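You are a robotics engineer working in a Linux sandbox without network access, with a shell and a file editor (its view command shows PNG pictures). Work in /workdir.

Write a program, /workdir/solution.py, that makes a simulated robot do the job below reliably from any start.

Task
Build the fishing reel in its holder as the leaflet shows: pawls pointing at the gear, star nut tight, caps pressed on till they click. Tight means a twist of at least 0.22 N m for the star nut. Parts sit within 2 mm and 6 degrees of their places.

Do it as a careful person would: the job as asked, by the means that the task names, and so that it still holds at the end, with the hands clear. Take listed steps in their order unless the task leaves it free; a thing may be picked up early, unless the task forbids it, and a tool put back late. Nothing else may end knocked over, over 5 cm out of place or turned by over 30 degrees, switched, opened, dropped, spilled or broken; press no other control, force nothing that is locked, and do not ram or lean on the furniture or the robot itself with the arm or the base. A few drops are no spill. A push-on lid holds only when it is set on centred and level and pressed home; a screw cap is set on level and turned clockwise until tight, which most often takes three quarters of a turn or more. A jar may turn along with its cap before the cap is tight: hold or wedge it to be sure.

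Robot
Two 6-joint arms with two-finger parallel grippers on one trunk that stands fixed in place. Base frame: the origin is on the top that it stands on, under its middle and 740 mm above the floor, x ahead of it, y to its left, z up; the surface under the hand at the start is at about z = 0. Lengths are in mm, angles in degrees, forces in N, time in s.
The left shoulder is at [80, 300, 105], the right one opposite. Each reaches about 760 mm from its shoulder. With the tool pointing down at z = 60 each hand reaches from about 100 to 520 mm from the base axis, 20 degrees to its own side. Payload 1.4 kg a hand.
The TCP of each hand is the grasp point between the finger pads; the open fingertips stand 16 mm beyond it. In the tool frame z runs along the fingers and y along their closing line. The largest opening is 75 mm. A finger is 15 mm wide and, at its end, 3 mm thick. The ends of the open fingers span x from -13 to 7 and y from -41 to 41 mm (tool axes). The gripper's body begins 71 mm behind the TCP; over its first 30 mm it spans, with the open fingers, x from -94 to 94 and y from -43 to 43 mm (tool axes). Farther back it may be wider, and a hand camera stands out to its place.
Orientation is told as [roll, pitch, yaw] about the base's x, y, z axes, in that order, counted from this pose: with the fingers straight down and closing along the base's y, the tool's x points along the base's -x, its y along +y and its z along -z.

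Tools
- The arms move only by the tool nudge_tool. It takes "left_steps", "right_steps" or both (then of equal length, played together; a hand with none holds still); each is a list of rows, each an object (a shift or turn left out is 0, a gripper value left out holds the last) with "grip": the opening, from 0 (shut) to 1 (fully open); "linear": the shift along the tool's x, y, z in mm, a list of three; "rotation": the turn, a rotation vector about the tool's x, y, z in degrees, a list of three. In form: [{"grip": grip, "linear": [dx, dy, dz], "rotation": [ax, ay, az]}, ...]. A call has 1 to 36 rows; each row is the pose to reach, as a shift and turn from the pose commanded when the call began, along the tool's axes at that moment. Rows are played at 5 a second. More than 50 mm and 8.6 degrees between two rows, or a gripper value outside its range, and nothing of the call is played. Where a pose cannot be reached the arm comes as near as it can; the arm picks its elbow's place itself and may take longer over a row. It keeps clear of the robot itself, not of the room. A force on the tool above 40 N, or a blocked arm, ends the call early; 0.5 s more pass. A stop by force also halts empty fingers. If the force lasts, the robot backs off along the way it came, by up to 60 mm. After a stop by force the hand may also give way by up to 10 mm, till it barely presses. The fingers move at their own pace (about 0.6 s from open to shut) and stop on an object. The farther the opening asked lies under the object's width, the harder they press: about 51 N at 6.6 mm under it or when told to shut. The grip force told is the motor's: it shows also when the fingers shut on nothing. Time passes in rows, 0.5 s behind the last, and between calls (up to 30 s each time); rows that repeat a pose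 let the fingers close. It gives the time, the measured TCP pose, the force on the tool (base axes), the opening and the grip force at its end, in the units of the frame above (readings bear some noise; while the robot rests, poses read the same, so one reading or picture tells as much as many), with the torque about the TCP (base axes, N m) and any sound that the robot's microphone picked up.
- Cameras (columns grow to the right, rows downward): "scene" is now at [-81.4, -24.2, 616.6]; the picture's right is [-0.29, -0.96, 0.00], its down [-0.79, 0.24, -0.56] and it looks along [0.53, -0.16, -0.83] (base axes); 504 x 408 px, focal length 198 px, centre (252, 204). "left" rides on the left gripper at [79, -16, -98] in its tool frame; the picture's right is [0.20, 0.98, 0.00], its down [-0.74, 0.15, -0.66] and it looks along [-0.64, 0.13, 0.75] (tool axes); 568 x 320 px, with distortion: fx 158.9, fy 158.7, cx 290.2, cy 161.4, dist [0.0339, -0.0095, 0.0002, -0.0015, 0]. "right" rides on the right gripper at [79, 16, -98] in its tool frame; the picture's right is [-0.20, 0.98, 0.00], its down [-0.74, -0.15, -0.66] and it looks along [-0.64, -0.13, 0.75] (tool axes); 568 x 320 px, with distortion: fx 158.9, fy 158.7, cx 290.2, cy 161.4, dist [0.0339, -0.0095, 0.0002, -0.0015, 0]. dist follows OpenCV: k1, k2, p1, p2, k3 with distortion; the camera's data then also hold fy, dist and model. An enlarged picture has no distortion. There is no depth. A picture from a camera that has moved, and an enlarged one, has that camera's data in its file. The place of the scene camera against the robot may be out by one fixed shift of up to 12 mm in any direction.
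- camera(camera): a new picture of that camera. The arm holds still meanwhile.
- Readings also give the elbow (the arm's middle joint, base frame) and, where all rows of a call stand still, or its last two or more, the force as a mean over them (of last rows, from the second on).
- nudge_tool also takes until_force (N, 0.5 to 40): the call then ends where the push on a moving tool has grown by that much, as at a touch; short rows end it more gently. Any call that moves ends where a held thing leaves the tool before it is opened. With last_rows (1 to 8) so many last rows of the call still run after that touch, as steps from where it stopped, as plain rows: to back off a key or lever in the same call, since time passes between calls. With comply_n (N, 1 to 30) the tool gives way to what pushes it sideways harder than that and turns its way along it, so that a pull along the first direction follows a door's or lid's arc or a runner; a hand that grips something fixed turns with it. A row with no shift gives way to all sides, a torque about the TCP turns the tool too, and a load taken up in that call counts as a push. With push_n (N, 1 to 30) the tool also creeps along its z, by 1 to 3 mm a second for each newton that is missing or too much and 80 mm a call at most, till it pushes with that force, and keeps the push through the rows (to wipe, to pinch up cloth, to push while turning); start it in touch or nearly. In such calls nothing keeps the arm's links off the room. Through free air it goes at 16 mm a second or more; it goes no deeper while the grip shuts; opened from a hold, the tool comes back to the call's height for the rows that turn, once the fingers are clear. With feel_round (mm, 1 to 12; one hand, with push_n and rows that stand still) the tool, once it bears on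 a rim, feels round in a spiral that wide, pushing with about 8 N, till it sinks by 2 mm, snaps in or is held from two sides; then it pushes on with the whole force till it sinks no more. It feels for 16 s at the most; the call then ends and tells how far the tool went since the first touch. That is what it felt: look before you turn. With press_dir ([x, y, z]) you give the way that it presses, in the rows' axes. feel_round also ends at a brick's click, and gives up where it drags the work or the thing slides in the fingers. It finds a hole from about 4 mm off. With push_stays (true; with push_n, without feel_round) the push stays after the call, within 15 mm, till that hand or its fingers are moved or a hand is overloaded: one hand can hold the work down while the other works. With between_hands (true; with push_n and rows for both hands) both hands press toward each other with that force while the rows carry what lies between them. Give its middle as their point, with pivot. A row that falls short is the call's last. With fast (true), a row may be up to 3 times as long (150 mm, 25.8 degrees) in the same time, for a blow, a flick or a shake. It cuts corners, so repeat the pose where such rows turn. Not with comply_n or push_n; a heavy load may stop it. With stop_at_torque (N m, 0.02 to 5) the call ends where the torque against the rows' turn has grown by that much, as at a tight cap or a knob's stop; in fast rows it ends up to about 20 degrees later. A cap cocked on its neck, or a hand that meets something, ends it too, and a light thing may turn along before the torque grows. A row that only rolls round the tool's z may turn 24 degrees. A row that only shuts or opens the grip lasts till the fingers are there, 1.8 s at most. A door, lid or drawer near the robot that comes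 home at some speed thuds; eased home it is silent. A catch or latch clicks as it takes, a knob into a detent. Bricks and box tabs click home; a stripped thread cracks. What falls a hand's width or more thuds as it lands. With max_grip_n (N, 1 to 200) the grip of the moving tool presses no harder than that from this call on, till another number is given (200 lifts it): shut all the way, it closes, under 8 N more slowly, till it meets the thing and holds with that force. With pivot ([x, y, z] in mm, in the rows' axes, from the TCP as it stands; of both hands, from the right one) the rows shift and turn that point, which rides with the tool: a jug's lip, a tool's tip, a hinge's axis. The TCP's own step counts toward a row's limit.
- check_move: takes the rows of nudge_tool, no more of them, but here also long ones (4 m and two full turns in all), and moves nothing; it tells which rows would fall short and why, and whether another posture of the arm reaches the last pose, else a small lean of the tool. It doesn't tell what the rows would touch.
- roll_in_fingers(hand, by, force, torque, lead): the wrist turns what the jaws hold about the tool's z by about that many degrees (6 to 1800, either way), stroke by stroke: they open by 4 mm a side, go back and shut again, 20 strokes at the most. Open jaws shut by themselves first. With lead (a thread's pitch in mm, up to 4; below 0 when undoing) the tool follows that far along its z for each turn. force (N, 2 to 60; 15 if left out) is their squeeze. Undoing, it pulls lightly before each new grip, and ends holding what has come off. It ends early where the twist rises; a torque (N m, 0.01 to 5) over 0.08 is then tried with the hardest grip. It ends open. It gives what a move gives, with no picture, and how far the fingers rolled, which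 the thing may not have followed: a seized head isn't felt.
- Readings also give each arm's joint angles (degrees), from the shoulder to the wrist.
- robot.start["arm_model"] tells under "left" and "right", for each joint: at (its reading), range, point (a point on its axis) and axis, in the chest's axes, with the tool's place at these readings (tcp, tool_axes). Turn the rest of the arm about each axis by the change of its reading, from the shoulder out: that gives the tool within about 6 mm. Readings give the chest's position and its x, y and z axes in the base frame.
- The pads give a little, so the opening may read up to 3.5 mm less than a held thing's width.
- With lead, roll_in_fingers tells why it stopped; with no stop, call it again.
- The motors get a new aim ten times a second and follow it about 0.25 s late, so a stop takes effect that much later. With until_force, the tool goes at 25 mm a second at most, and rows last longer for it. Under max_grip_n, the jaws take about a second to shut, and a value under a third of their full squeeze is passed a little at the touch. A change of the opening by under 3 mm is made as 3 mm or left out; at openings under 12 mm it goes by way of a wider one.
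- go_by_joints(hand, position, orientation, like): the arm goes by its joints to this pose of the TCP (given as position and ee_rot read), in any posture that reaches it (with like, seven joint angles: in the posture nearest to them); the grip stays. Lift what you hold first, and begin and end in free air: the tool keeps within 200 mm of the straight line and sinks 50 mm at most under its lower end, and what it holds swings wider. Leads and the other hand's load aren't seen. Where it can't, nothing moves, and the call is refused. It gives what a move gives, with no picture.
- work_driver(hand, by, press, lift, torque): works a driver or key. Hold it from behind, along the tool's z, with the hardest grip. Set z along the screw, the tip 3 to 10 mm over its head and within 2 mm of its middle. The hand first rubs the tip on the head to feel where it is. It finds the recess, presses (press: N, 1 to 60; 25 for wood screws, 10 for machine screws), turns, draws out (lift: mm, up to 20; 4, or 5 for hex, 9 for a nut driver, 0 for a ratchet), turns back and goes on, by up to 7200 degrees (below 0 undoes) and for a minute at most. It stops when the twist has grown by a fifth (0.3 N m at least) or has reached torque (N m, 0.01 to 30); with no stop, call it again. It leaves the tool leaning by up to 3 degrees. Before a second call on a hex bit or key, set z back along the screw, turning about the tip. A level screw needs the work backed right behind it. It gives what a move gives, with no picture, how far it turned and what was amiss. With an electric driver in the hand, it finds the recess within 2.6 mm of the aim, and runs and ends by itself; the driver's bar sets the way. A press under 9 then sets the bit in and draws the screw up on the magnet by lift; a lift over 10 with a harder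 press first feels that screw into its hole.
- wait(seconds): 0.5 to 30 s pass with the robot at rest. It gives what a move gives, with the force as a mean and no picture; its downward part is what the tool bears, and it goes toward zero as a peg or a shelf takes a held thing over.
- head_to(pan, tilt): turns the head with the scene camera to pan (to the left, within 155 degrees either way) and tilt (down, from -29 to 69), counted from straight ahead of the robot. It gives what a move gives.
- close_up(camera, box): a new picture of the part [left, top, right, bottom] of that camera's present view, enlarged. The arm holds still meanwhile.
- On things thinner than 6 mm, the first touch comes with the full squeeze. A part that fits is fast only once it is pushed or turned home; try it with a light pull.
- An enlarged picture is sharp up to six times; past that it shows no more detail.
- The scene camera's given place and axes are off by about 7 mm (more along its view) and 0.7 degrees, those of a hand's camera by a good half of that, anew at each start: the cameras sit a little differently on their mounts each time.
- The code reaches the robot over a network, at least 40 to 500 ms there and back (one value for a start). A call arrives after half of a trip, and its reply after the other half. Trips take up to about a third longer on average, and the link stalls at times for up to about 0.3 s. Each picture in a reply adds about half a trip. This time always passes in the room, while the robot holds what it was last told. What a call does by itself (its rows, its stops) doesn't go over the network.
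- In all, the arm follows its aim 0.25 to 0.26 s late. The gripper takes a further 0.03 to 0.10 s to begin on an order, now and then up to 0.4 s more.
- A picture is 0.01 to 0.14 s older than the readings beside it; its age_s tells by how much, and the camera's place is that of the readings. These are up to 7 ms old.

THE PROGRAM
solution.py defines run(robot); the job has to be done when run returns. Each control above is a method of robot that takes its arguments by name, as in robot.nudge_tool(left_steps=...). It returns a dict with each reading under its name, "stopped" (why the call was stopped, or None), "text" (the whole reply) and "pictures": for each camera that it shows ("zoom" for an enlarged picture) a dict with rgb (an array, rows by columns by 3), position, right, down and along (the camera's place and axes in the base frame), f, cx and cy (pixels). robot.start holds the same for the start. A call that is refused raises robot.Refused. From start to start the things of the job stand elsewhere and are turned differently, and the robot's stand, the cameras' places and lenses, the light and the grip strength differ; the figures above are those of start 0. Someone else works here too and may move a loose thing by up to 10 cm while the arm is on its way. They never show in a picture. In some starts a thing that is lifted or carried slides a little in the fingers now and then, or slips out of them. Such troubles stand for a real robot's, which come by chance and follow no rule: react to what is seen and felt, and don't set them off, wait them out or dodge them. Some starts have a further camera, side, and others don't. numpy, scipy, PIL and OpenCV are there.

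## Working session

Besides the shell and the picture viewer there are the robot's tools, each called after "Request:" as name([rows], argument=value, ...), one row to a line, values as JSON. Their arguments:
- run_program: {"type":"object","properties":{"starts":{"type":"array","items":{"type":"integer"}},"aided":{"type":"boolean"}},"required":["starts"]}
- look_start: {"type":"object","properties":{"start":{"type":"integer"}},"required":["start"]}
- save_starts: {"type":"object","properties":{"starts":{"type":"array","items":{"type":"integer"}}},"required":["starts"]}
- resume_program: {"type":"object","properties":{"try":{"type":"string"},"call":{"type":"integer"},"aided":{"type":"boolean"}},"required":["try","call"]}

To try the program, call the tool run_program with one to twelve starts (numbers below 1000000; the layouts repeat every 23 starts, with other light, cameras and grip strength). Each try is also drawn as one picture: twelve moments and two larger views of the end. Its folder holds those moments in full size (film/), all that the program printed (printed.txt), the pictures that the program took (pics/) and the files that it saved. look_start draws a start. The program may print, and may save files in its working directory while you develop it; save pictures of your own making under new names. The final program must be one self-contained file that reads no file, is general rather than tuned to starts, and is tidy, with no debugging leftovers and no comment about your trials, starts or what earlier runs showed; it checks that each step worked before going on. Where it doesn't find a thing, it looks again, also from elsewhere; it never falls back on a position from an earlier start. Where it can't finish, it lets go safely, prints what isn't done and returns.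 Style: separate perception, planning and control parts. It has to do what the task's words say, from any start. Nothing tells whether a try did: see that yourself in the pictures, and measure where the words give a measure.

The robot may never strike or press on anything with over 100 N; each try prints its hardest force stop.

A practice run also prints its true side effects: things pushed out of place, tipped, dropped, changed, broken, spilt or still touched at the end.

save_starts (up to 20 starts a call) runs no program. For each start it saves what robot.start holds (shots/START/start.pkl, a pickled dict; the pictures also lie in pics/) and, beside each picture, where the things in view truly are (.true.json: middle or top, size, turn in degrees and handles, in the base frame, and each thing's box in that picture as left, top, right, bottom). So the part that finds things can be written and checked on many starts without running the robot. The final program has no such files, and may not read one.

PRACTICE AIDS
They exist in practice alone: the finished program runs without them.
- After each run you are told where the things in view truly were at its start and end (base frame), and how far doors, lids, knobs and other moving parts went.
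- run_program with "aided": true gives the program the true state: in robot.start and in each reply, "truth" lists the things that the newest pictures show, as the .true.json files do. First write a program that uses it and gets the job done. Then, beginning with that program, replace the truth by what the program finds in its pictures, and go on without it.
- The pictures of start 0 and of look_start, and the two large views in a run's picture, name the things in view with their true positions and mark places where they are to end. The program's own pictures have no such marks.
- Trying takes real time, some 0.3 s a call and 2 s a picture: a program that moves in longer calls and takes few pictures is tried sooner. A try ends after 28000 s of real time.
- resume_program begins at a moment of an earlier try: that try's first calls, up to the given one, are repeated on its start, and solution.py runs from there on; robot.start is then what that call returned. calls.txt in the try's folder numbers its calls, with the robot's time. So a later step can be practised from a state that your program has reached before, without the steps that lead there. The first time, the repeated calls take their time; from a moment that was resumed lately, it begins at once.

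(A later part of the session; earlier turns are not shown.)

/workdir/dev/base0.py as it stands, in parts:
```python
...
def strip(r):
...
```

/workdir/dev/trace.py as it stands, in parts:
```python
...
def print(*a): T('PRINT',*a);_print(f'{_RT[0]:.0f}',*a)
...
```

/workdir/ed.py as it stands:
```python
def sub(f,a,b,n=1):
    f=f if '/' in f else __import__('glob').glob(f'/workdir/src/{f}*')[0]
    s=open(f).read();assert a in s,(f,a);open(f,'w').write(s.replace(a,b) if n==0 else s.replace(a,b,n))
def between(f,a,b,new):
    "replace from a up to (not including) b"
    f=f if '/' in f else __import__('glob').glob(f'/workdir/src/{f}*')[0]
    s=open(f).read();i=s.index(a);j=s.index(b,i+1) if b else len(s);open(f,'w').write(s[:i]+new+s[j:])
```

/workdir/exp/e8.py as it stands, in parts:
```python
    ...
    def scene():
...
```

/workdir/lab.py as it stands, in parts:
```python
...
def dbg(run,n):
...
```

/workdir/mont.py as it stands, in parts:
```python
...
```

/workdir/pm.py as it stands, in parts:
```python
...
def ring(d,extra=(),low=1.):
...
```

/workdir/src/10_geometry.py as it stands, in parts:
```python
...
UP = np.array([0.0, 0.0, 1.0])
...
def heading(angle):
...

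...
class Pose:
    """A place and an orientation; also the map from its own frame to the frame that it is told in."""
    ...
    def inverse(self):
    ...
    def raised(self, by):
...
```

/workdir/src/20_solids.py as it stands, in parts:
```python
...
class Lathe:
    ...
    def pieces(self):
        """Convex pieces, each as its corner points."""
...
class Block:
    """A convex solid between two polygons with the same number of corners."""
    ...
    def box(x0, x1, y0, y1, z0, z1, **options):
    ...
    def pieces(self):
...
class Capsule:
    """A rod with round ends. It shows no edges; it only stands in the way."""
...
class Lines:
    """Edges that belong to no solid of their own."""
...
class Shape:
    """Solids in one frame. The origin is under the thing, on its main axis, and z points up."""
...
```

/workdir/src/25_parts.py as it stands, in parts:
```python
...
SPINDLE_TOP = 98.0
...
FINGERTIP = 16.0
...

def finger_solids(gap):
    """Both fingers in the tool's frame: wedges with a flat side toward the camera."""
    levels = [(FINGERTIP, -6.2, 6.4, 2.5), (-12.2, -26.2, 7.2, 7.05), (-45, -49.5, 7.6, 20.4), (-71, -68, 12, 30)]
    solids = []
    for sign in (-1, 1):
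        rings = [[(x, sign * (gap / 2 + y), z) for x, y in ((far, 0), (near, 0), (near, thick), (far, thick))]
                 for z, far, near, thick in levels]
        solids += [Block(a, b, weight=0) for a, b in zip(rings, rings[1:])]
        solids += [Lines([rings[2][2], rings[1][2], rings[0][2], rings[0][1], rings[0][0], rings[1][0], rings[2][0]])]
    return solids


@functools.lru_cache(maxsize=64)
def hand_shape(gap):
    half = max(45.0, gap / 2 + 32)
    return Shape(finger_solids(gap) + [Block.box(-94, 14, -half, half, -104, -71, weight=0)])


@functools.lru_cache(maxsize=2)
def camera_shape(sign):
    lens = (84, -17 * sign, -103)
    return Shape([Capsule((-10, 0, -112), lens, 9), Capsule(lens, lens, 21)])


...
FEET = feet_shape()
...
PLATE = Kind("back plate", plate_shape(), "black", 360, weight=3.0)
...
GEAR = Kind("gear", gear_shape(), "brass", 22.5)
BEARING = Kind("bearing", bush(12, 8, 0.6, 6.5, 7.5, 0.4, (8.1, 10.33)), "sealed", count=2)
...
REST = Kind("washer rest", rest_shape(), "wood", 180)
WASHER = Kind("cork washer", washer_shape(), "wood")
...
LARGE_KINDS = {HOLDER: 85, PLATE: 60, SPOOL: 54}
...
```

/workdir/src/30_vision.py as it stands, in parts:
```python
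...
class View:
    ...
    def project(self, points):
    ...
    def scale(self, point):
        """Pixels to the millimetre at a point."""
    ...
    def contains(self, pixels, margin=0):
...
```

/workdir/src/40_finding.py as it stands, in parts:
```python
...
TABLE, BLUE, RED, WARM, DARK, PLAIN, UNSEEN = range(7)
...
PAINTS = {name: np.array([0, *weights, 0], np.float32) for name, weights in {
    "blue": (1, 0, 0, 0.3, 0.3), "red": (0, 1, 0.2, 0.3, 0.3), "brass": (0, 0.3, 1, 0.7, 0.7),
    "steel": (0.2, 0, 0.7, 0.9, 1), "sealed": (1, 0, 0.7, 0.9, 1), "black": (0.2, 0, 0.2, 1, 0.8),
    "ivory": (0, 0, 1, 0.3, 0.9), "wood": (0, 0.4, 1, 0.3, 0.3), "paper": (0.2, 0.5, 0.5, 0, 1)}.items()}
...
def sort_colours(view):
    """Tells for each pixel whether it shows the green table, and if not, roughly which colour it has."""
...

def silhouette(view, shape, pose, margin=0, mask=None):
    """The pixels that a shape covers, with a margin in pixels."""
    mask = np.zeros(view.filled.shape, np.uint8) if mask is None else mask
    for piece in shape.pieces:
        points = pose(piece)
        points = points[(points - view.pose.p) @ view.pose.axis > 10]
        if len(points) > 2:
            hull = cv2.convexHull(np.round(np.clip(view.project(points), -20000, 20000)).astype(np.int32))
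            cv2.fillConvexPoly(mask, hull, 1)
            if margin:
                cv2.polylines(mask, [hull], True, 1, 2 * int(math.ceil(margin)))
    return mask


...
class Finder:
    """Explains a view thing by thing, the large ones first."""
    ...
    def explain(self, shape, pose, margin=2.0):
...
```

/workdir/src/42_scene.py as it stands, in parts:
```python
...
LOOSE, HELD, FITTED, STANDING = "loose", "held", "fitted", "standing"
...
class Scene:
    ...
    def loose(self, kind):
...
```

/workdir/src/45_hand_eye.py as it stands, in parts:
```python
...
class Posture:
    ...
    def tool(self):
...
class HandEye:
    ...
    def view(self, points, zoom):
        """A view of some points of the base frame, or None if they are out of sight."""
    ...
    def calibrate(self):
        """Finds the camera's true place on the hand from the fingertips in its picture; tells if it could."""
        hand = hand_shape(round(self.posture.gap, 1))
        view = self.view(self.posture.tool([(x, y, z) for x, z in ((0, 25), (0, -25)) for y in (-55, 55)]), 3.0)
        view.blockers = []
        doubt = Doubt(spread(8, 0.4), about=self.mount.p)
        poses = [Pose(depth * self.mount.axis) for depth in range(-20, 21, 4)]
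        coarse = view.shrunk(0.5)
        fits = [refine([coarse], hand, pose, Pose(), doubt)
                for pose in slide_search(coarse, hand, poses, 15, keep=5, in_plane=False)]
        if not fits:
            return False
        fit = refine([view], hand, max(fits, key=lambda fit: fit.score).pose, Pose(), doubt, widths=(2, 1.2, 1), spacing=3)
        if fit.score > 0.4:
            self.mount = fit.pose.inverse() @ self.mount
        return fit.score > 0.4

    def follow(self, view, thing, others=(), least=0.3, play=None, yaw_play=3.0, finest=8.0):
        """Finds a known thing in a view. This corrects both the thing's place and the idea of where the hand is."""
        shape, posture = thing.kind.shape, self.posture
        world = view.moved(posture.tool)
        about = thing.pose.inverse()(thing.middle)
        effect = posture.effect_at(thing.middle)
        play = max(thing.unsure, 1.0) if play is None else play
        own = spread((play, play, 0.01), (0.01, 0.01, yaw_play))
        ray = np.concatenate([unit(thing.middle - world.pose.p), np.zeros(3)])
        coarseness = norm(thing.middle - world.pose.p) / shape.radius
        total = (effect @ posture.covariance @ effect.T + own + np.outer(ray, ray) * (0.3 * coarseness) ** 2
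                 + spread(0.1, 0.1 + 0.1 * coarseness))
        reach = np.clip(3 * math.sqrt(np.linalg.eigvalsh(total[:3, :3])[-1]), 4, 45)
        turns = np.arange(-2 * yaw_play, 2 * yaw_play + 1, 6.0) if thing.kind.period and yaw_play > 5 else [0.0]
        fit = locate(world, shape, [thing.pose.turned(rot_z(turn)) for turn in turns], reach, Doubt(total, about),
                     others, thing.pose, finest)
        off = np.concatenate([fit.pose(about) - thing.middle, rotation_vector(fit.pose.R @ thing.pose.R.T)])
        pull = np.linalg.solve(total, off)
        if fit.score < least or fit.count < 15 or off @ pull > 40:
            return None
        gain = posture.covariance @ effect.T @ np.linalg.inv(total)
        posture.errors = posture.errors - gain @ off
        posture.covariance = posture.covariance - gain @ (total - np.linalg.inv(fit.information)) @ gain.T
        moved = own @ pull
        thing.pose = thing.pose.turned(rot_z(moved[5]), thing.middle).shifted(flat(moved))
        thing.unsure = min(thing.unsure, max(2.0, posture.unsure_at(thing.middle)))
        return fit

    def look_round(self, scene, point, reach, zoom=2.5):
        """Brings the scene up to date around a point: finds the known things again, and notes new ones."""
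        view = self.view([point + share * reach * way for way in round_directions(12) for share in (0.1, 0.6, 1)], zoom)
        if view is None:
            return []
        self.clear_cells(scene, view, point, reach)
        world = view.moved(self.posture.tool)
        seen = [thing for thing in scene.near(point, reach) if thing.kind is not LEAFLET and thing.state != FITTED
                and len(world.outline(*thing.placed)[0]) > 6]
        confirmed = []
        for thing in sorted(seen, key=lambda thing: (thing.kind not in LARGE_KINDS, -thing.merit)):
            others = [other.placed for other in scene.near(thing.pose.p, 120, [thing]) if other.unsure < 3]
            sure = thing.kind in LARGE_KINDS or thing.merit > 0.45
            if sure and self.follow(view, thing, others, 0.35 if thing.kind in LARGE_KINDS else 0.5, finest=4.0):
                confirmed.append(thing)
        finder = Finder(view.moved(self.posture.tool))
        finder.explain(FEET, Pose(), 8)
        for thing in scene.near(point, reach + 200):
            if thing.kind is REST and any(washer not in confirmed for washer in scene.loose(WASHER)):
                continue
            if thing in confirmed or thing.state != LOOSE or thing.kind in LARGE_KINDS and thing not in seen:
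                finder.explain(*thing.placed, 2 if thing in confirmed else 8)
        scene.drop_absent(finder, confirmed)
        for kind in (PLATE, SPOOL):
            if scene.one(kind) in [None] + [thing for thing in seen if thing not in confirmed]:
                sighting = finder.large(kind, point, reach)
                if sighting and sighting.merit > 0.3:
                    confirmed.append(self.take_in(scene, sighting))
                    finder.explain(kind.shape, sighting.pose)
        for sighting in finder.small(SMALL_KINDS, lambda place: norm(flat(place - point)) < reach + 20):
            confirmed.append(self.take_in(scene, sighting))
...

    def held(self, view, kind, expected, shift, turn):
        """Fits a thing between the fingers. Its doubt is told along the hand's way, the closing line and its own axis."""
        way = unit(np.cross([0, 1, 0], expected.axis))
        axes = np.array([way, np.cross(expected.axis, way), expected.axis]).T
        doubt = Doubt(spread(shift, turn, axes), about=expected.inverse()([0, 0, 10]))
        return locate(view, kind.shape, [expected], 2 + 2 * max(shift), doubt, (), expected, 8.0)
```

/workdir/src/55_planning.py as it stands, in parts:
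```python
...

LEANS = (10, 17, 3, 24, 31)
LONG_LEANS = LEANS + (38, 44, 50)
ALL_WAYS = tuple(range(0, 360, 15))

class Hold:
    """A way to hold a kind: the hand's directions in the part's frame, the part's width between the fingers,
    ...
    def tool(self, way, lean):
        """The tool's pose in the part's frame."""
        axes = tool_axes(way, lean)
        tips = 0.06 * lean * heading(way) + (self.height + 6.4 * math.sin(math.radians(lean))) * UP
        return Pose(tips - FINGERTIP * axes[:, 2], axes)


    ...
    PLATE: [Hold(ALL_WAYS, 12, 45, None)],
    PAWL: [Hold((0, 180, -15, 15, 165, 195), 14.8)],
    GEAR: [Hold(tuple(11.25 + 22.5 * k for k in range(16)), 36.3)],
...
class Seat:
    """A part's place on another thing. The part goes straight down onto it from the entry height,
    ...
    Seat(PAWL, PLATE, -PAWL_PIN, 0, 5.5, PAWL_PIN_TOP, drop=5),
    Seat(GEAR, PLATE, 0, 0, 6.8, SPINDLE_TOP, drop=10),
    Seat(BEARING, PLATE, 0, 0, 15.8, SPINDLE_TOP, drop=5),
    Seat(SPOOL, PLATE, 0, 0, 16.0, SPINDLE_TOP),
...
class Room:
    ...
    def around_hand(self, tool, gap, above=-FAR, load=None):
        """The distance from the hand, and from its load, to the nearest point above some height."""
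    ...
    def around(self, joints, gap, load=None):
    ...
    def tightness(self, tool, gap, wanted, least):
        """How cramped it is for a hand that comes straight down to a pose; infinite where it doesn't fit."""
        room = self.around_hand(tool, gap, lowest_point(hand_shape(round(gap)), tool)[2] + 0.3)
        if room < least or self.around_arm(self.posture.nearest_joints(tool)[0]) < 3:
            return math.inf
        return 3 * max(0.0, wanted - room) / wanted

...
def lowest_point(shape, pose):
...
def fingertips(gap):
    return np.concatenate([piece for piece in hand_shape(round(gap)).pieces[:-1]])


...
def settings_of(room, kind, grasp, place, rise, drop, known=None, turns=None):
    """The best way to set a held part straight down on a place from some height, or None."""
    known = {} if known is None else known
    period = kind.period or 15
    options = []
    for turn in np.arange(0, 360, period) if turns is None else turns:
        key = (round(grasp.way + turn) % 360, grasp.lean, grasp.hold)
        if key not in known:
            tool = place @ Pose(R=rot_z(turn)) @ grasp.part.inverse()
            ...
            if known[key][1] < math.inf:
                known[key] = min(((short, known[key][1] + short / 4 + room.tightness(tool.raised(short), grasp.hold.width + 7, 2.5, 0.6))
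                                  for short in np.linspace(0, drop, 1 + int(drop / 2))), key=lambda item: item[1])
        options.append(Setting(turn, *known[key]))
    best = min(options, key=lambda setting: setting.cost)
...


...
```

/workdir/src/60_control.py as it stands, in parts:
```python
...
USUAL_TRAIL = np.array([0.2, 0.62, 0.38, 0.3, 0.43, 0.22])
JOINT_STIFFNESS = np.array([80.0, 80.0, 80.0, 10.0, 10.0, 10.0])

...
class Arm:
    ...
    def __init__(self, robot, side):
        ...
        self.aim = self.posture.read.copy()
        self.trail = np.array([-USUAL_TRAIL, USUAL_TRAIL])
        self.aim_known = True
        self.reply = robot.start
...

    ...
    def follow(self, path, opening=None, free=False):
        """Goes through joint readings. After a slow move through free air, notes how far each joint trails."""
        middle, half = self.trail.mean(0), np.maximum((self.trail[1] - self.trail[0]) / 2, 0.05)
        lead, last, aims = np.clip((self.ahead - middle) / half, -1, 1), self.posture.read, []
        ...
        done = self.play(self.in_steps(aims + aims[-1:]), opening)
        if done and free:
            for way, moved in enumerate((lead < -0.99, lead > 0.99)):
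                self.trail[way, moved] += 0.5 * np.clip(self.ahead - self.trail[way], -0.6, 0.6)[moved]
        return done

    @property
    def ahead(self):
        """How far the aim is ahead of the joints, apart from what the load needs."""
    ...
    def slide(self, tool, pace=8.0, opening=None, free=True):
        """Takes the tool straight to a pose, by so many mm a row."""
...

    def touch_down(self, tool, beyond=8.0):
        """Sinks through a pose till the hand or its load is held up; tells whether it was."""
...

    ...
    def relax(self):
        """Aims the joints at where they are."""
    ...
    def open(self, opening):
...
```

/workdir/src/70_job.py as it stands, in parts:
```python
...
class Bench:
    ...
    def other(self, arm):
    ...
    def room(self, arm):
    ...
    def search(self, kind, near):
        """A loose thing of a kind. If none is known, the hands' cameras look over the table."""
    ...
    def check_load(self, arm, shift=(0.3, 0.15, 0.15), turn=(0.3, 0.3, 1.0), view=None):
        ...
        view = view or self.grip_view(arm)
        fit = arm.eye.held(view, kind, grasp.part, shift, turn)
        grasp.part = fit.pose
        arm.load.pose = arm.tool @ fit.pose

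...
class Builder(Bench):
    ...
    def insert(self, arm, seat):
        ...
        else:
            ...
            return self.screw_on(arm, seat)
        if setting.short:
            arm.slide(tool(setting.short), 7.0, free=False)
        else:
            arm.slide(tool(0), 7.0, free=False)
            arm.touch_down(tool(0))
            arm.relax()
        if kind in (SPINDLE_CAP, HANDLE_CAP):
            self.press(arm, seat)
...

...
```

```bash
cd /workdir && python3 - <<'E'
from ed import *
between('25','def finger_solids','@functools.lru_cache(maxsize=2)','''def finger_solids(gap):
    """Both fingers in the tool's frame: wedges with a flat side toward the camera."""
    levels = [(FINGERTIP, -6.2, 6.4, 2.5), (-12.2, -26.2, 7.2, 7.05), (-25, -38, 7.35, 12.3), (-37, -58, 7.5, 17.2),
              (-50, -94, 7.7, 22.5), (-58, -94, 7.8, 25.5)]
    solids = []
    for sign in (-1, 1):
        rings = [[(x, sign * (gap / 2 + y), z) for x, y in ((far, 0), (near, 0), (near, thick), (far, thick))]
                 for z, far, near, thick in levels]
        solids += [Block(a, b, weight=0) for a, b in zip(rings, rings[1:])]
        solids += [Lines([ring[2] for ring in rings[4::-1]] + [rings[0][1]] + [ring[0] for ring in rings[:3]])]
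    return solids


@functools.lru_cache(maxsize=64)
def hand_shape(gap):
    half = max(45.0, gap / 2 + 26)
    return Shape(finger_solids(gap) + [Block.box(-95, 9, -half, half, -104, -57, weight=0)])


''')
sub('25','''Shape([Capsule((-10, 0, -112), lens, 9), Capsule(lens, lens, 21)])''','''Shape([Capsule((-10, 0, -114), lens, 8), Capsule(lens, lens, 21), Capsule((-44, 0, -110), (-44, 0, -140), 30)])''')
# trail
sub('60','''        self.trail = np.array([-USUAL_TRAIL, USUAL_TRAIL])
''','''        self.trail = USUAL_TRAIL * [[-1], [1]]
''')
sub('60','''        if done and free:
            for way, moved in enumerate((lead < -0.99, lead > 0.99)):
                self.trail[way, moved] += 0.5 * np.clip(self.ahead - self.trail[way], -0.6, 0.6)[moved]
        return done
''','''        if done and free:
            surprise = np.clip(self.ahead - middle - lead * half, -0.3, 0.3) * (np.abs(lead) > 0.99)
            middle = np.clip(middle + 0.25 * surprise, -MOST_SAG, MOST_SAG)
            half = np.clip(half + 0.2 * surprise * lead, 0.4 * USUAL_TRAIL, 2.5 * USUAL_TRAIL)
            self.trail = middle + half * [[-1], [1]]
        return done
''')
sub('60','''JOINT_STIFFNESS''','''MOST_SAG = np.array([0.15, 1.0, 1.0, 1.0, 0.4, 0.3])
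JOINT_STIFFNESS''')
sub('60','np.maximum((self.trail[1] - self.trail[0]) / 2, 0.05)','(self.trail[1] - self.trail[0]) / 2')
# planning
sub('55','Hold((0, 180, -15, 15, 165, 195), 14.8)','Hold(tuple(half + k for half in (0, 180) for k in (-24, -12, 0, 12, 24)), 14.8)')
sub('55','''LEANS = (10, 17, 3, 24, 31)
LONG_LEANS = LEANS + (38, 44, 50)
''','''LEANS = (10, 17, 3, 24, 31, -8, 38, 44)
LONG_LEANS = LEANS + (50,)
''')
sub('55','''        tips = 0.06 * lean * heading(way) + (self.height + 6.4 * math.sin(math.radians(lean))) * UP''','''        tips = 0.06 * lean * heading(way) + (self.height + 6.4 * abs(math.sin(math.radians(lean)))) * UP''')
sub('55','''                known[key] = min(((short, known[key][1] + short / 4 + room.tightness(tool.raised(short), grasp.hold.width + 7, 2.5, 0.6))
                                  for short in np.linspace(0, drop, 1 + int(drop / 2))), key=lambda item: item[1])
''','''                shorts = np.linspace(0, drop, 1 + min(int(drop / 2), 5))
                costs = [short / 10 + max(room.tightness(tool.raised(short), grasp.hold.width + wider, 5.0, 1.5)
                                          for wider in (0, 7)) for short in shorts]
                known[key] = (shorts[np.argmin(costs)], known[key][1] + min(costs))
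''')
sub('55','''        room = self.around_hand(tool, gap, lowest_point(hand_shape(round(gap)), tool)[2] + 0.3)
''','''        room = self.around_hand(tool, gap, lowest_point(hand_shape(round(gap)), tool)[2] + wanted / 2)
''')
sub('55','Seat(GEAR, PLATE, 0, 0, 6.8, SPINDLE_TOP, drop=10)','Seat(GEAR, PLATE, 0, 0, 6.8, SPINDLE_TOP, drop=24)')
sub('55','Seat(BEARING, PLATE, 0, 0, 15.8, SPINDLE_TOP, drop=5)','Seat(BEARING, PLATE, 0, 0, 15.8, SPINDLE_TOP, drop=15)')
sub('55','''hand_shape(round(gap)).pieces[:-1]])''','''hand_shape(round(gap)).pieces[:-1]])''')
# colour check
sub('40','''def silhouette(view''','''def painted_share(view, kind, pose):
    """How well the colours fit that a view shows where a thing would be."""
    part = view.around(pose(kind.shape.corners), 50, 2.0)
    colours = sort_colours(part)[silhouette(part, kind.shape, pose) > 0]
    colours = colours[(colours != TABLE) & (colours != UNSEEN)]
    return float(PAINTS[kind.paint][colours].mean()) if len(colours) else 0.0


def silhouette(view''')
sub('45','''        if fit.score < least or fit.count < 15 or off @ pull > 40:
            return None
''','''        if fit.score < least or fit.count < 15 or off @ pull > 40:
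            return None
        if reach > 10 and thing.kind not in LARGE_KINDS and painted_share(world, thing.kind, fit.pose) < 0.5:
            return None
        seen_at = posture.tool.inverse() @ fit.pose
''')
sub('45','''        return fit

    def look_round''','''        return seen_at

    def look_round''')
sub('45','''        """Finds a known thing in a view. This corrects both the thing's place and the idea of where the hand is."""''','''        """Finds a known thing in a view, and returns its pose in the tool's frame or None.

        This corrects both the thing's place and the idea of where the hand is.
        """''')
between('45','        confirmed = []','        scene.drop_absent','''        poses = {}
        for thing in sorted(seen, key=lambda thing: (thing.kind not in LARGE_KINDS, -thing.merit)):
            others = [other.placed for other in scene.near(thing.pose.p, 120, [thing]) if other.unsure < 3]
            if thing.kind in LARGE_KINDS or thing.merit > 0.45:
                poses[thing] = self.follow(view, thing, others, 0.35 if thing.kind in LARGE_KINDS else 0.5, finest=4.0)
        confirmed = [thing for thing in poses if poses[thing]]
        finder = Finder(view.moved(self.posture.tool))
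        finder.explain(FEET, Pose(), 8)
        for thing in scene.near(point, reach + 200):
            if thing.kind is REST and any(washer not in confirmed for washer in scene.loose(WASHER)):
                continue
            if thing in confirmed:
                finder.explain(thing.kind.shape, self.posture.tool @ poses[thing], 2)
            elif thing.state != LOOSE or thing.kind in LARGE_KINDS and thing not in seen:
                finder.explain(*thing.placed, 8)
''')
sub('45','''expected, shift, turn):''','''expected, shift, turn, others):''')
sub('45','''2 + 2 * max(shift), doubt, (), expected''','''2 + 2 * max(shift), doubt, others, expected''')
sub('70','''        fit = arm.eye.held(view, kind, grasp.part, shift, turn)
''','''        others = [(other.kind.shape, arm.tool.inverse() @ other.pose) for other in self.scene.near(arm.tool.p, 50)]
        fit = arm.eye.held(view, kind, grasp.part, shift, turn, others)
''')
sub('70','''        if setting.short:
            arm.slide(tool(setting.short), 7.0, free=False)
        else:
            arm.slide(tool(0), 7.0, free=False)
            arm.touch_down(tool(0))
            arm.relax()
''','''        lowered = arm.lower(tool(setting.short))
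        if not lowered or not setting.short and arm.touch_down(tool(0)):
            arm.relax()
''')
sub('60','''    def touch_down(self''','''    def lower(self, tool, step=9.0):
        """Sinks to a pose by short steps; tells whether nothing held the hand or its load up."""
        for _ in range(30):
            height = max(self.tool.p[2] - tool.p[2] - step, 0.0)
            self.slide(tool.raised(height), 5.0, free=False)
            if self.tool.p[2] - tool.p[2] - height > (3.5 if height == 0 else 0.6 * step):
                return False
            if height == 0:
                return True
        return False

    def touch_down(self''')
E
python3 - <<'E'
from lab import *
import re
L=[l for l in open('runs/018_start3/trace.txt') if ' round #' in l or 'FIT 10' in l];i=[k for k,l in enumerate(L) if 'FIT 10' in l][0]
for l in L[i+1:]:
    m=re.search(r'#(\d+)',l)
    if not m: continue
    n=int(m.group(1));e,v=dbg('018_start3',n);w=v.moved(Pose(*e['tool']));p=np.array([222,-601,6.])
    if w.contains(w.project(p)): print(n,w.pose.p,round(w.scale(p),2),l[:150].strip())
print(len(L)-i)
E
```

```text
236 [ 181.72 -468.71  241.54] 1.52 703.8  round #236 ['spindle cap 0.66 [ 285.8 -515.5]'] err [-0.6  0.4 -0.4  1.4  2.8  2.   2.  -7.4  2. ]
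259 [ 120.56 -297.89  241.7 ] 1.2 809.4  round #259 ['holder 0.68 [ 284.6 -184.4]', 'spindle cap 0.66 [ 286.9 -517.1]', 'washer rest 0.66 [ 380.2 -411.8]', 'handle 0.63 [ 452.5 -390.5
269 [ 111.96 -416.44  241.94] 1.32 877.5  round #269 ['spindle cap 0.66 [ 286.6 -517.5]'] err [-0.6  0.4 -0.4  1.5  2.9  2.4  1.7 -8.3  1.5]
279 [  56.13 -362.79  242.75] 1.25 926.4  round #279 ['holder 0.68 [ 284.3 -184.5]', 'washer rest 0.66 [ 380.9 -411.8]', 'handle 0.61 [ 180.7 -270.5]'] err [-0.8  0.3 -0.5  1.6  2.7  1
306 [ 225.98 -406.35  242.21] 1.5 1091.8  round #306 ['spindle cap 0.66 [ 286.3 -517.7]', 'washer rest 0.66 [ 381.1 -411.7]', 'handle 0.63 [ 453.4 -390.5]'] err [-0.8  0.3 -0.6  1.4  2
310 [  90.4  -565.53  241.74] 2.3 1127.3  round #310 [] err [-0.8  0.3 -0.6  1.4  2.8  2.   3.2 -8.   2.3]
326 [101.34 100.18 208.87] 0.57 1255.7  round #326 ['holder 0.68 [ 284.6 -184.4]'] err [  0.5   0.3   0.   -3.7  -0.1  -1.1 -18.2  -0.3   4.4]
327 [ 145.26 -309.1   205.83] 1.23 1267.7  round #327 [] err [-0.9  0.3 -0.5  1.9  2.1  2.1  4.9 -9.8  2.1]
68
```

```bash
cd /workdir && ls && wc -l src/*.py && cat mk.sh tr.sh
```

```text
dev
dimfit.py
ed.py
exp
lab.py
mk.sh
mont.py
pics
pm.py
rect.py
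res.py
runs
sfm.py
shots
show.py
snap.sh
snaps
solution.py
src
start0
survey.py
t1.py
t10.py
t11.py
t12.py
t13.py
t2.py
t20.py
t21.py
t22.py
t23.py
t24.py
t25.py
t26.py
t27.py
t28.py
t3.py
t30.py
t31.py
t32.py
t33.py
t34.py
t4.py
t5.py
t6.py
t7.py
t8.py
t9.py
tr.sh
v
    15 src/00_head.py
   122 src/10_geometry.py
    84 src/15_kinematics.py
   268 src/20_solids.py
   182 src/25_parts.py
   252 src/30_vision.py
    43 src/35_cameras.py
   215 src/40_finding.py
   141 src/42_scene.py
   185 src/45_hand_eye.py
   280 src/55_planning.py
   173 src/60_control.py
   326 src/70_job.py
  2286 total
#!/bin/bash
# mk.sh [exp files...] : build solution.py from src + extras
cd /workdir; cat src/*.py "$@" > solution.py; python3 -c "compile(open('solution.py').read(),'s','exec')"; wc -l solution.py
#!/bin/bash
# tr.sh RUN [from-pattern] [lines]
f=$(ls -d /workdir/runs/$1*/ | head -1)trace.txt
if [ -n "$2" ]; then sed -n "/$2/,\$p" $f; else cat $f; fi | sed -E 's/\[ +/[/g; s/ +/ /g; s/\. / /g; s/\.\]/]/g; s/\.0,/,/g; s/\.0\)/)/g' | cut -c1-${W:-200} | head -${3:-200}
```

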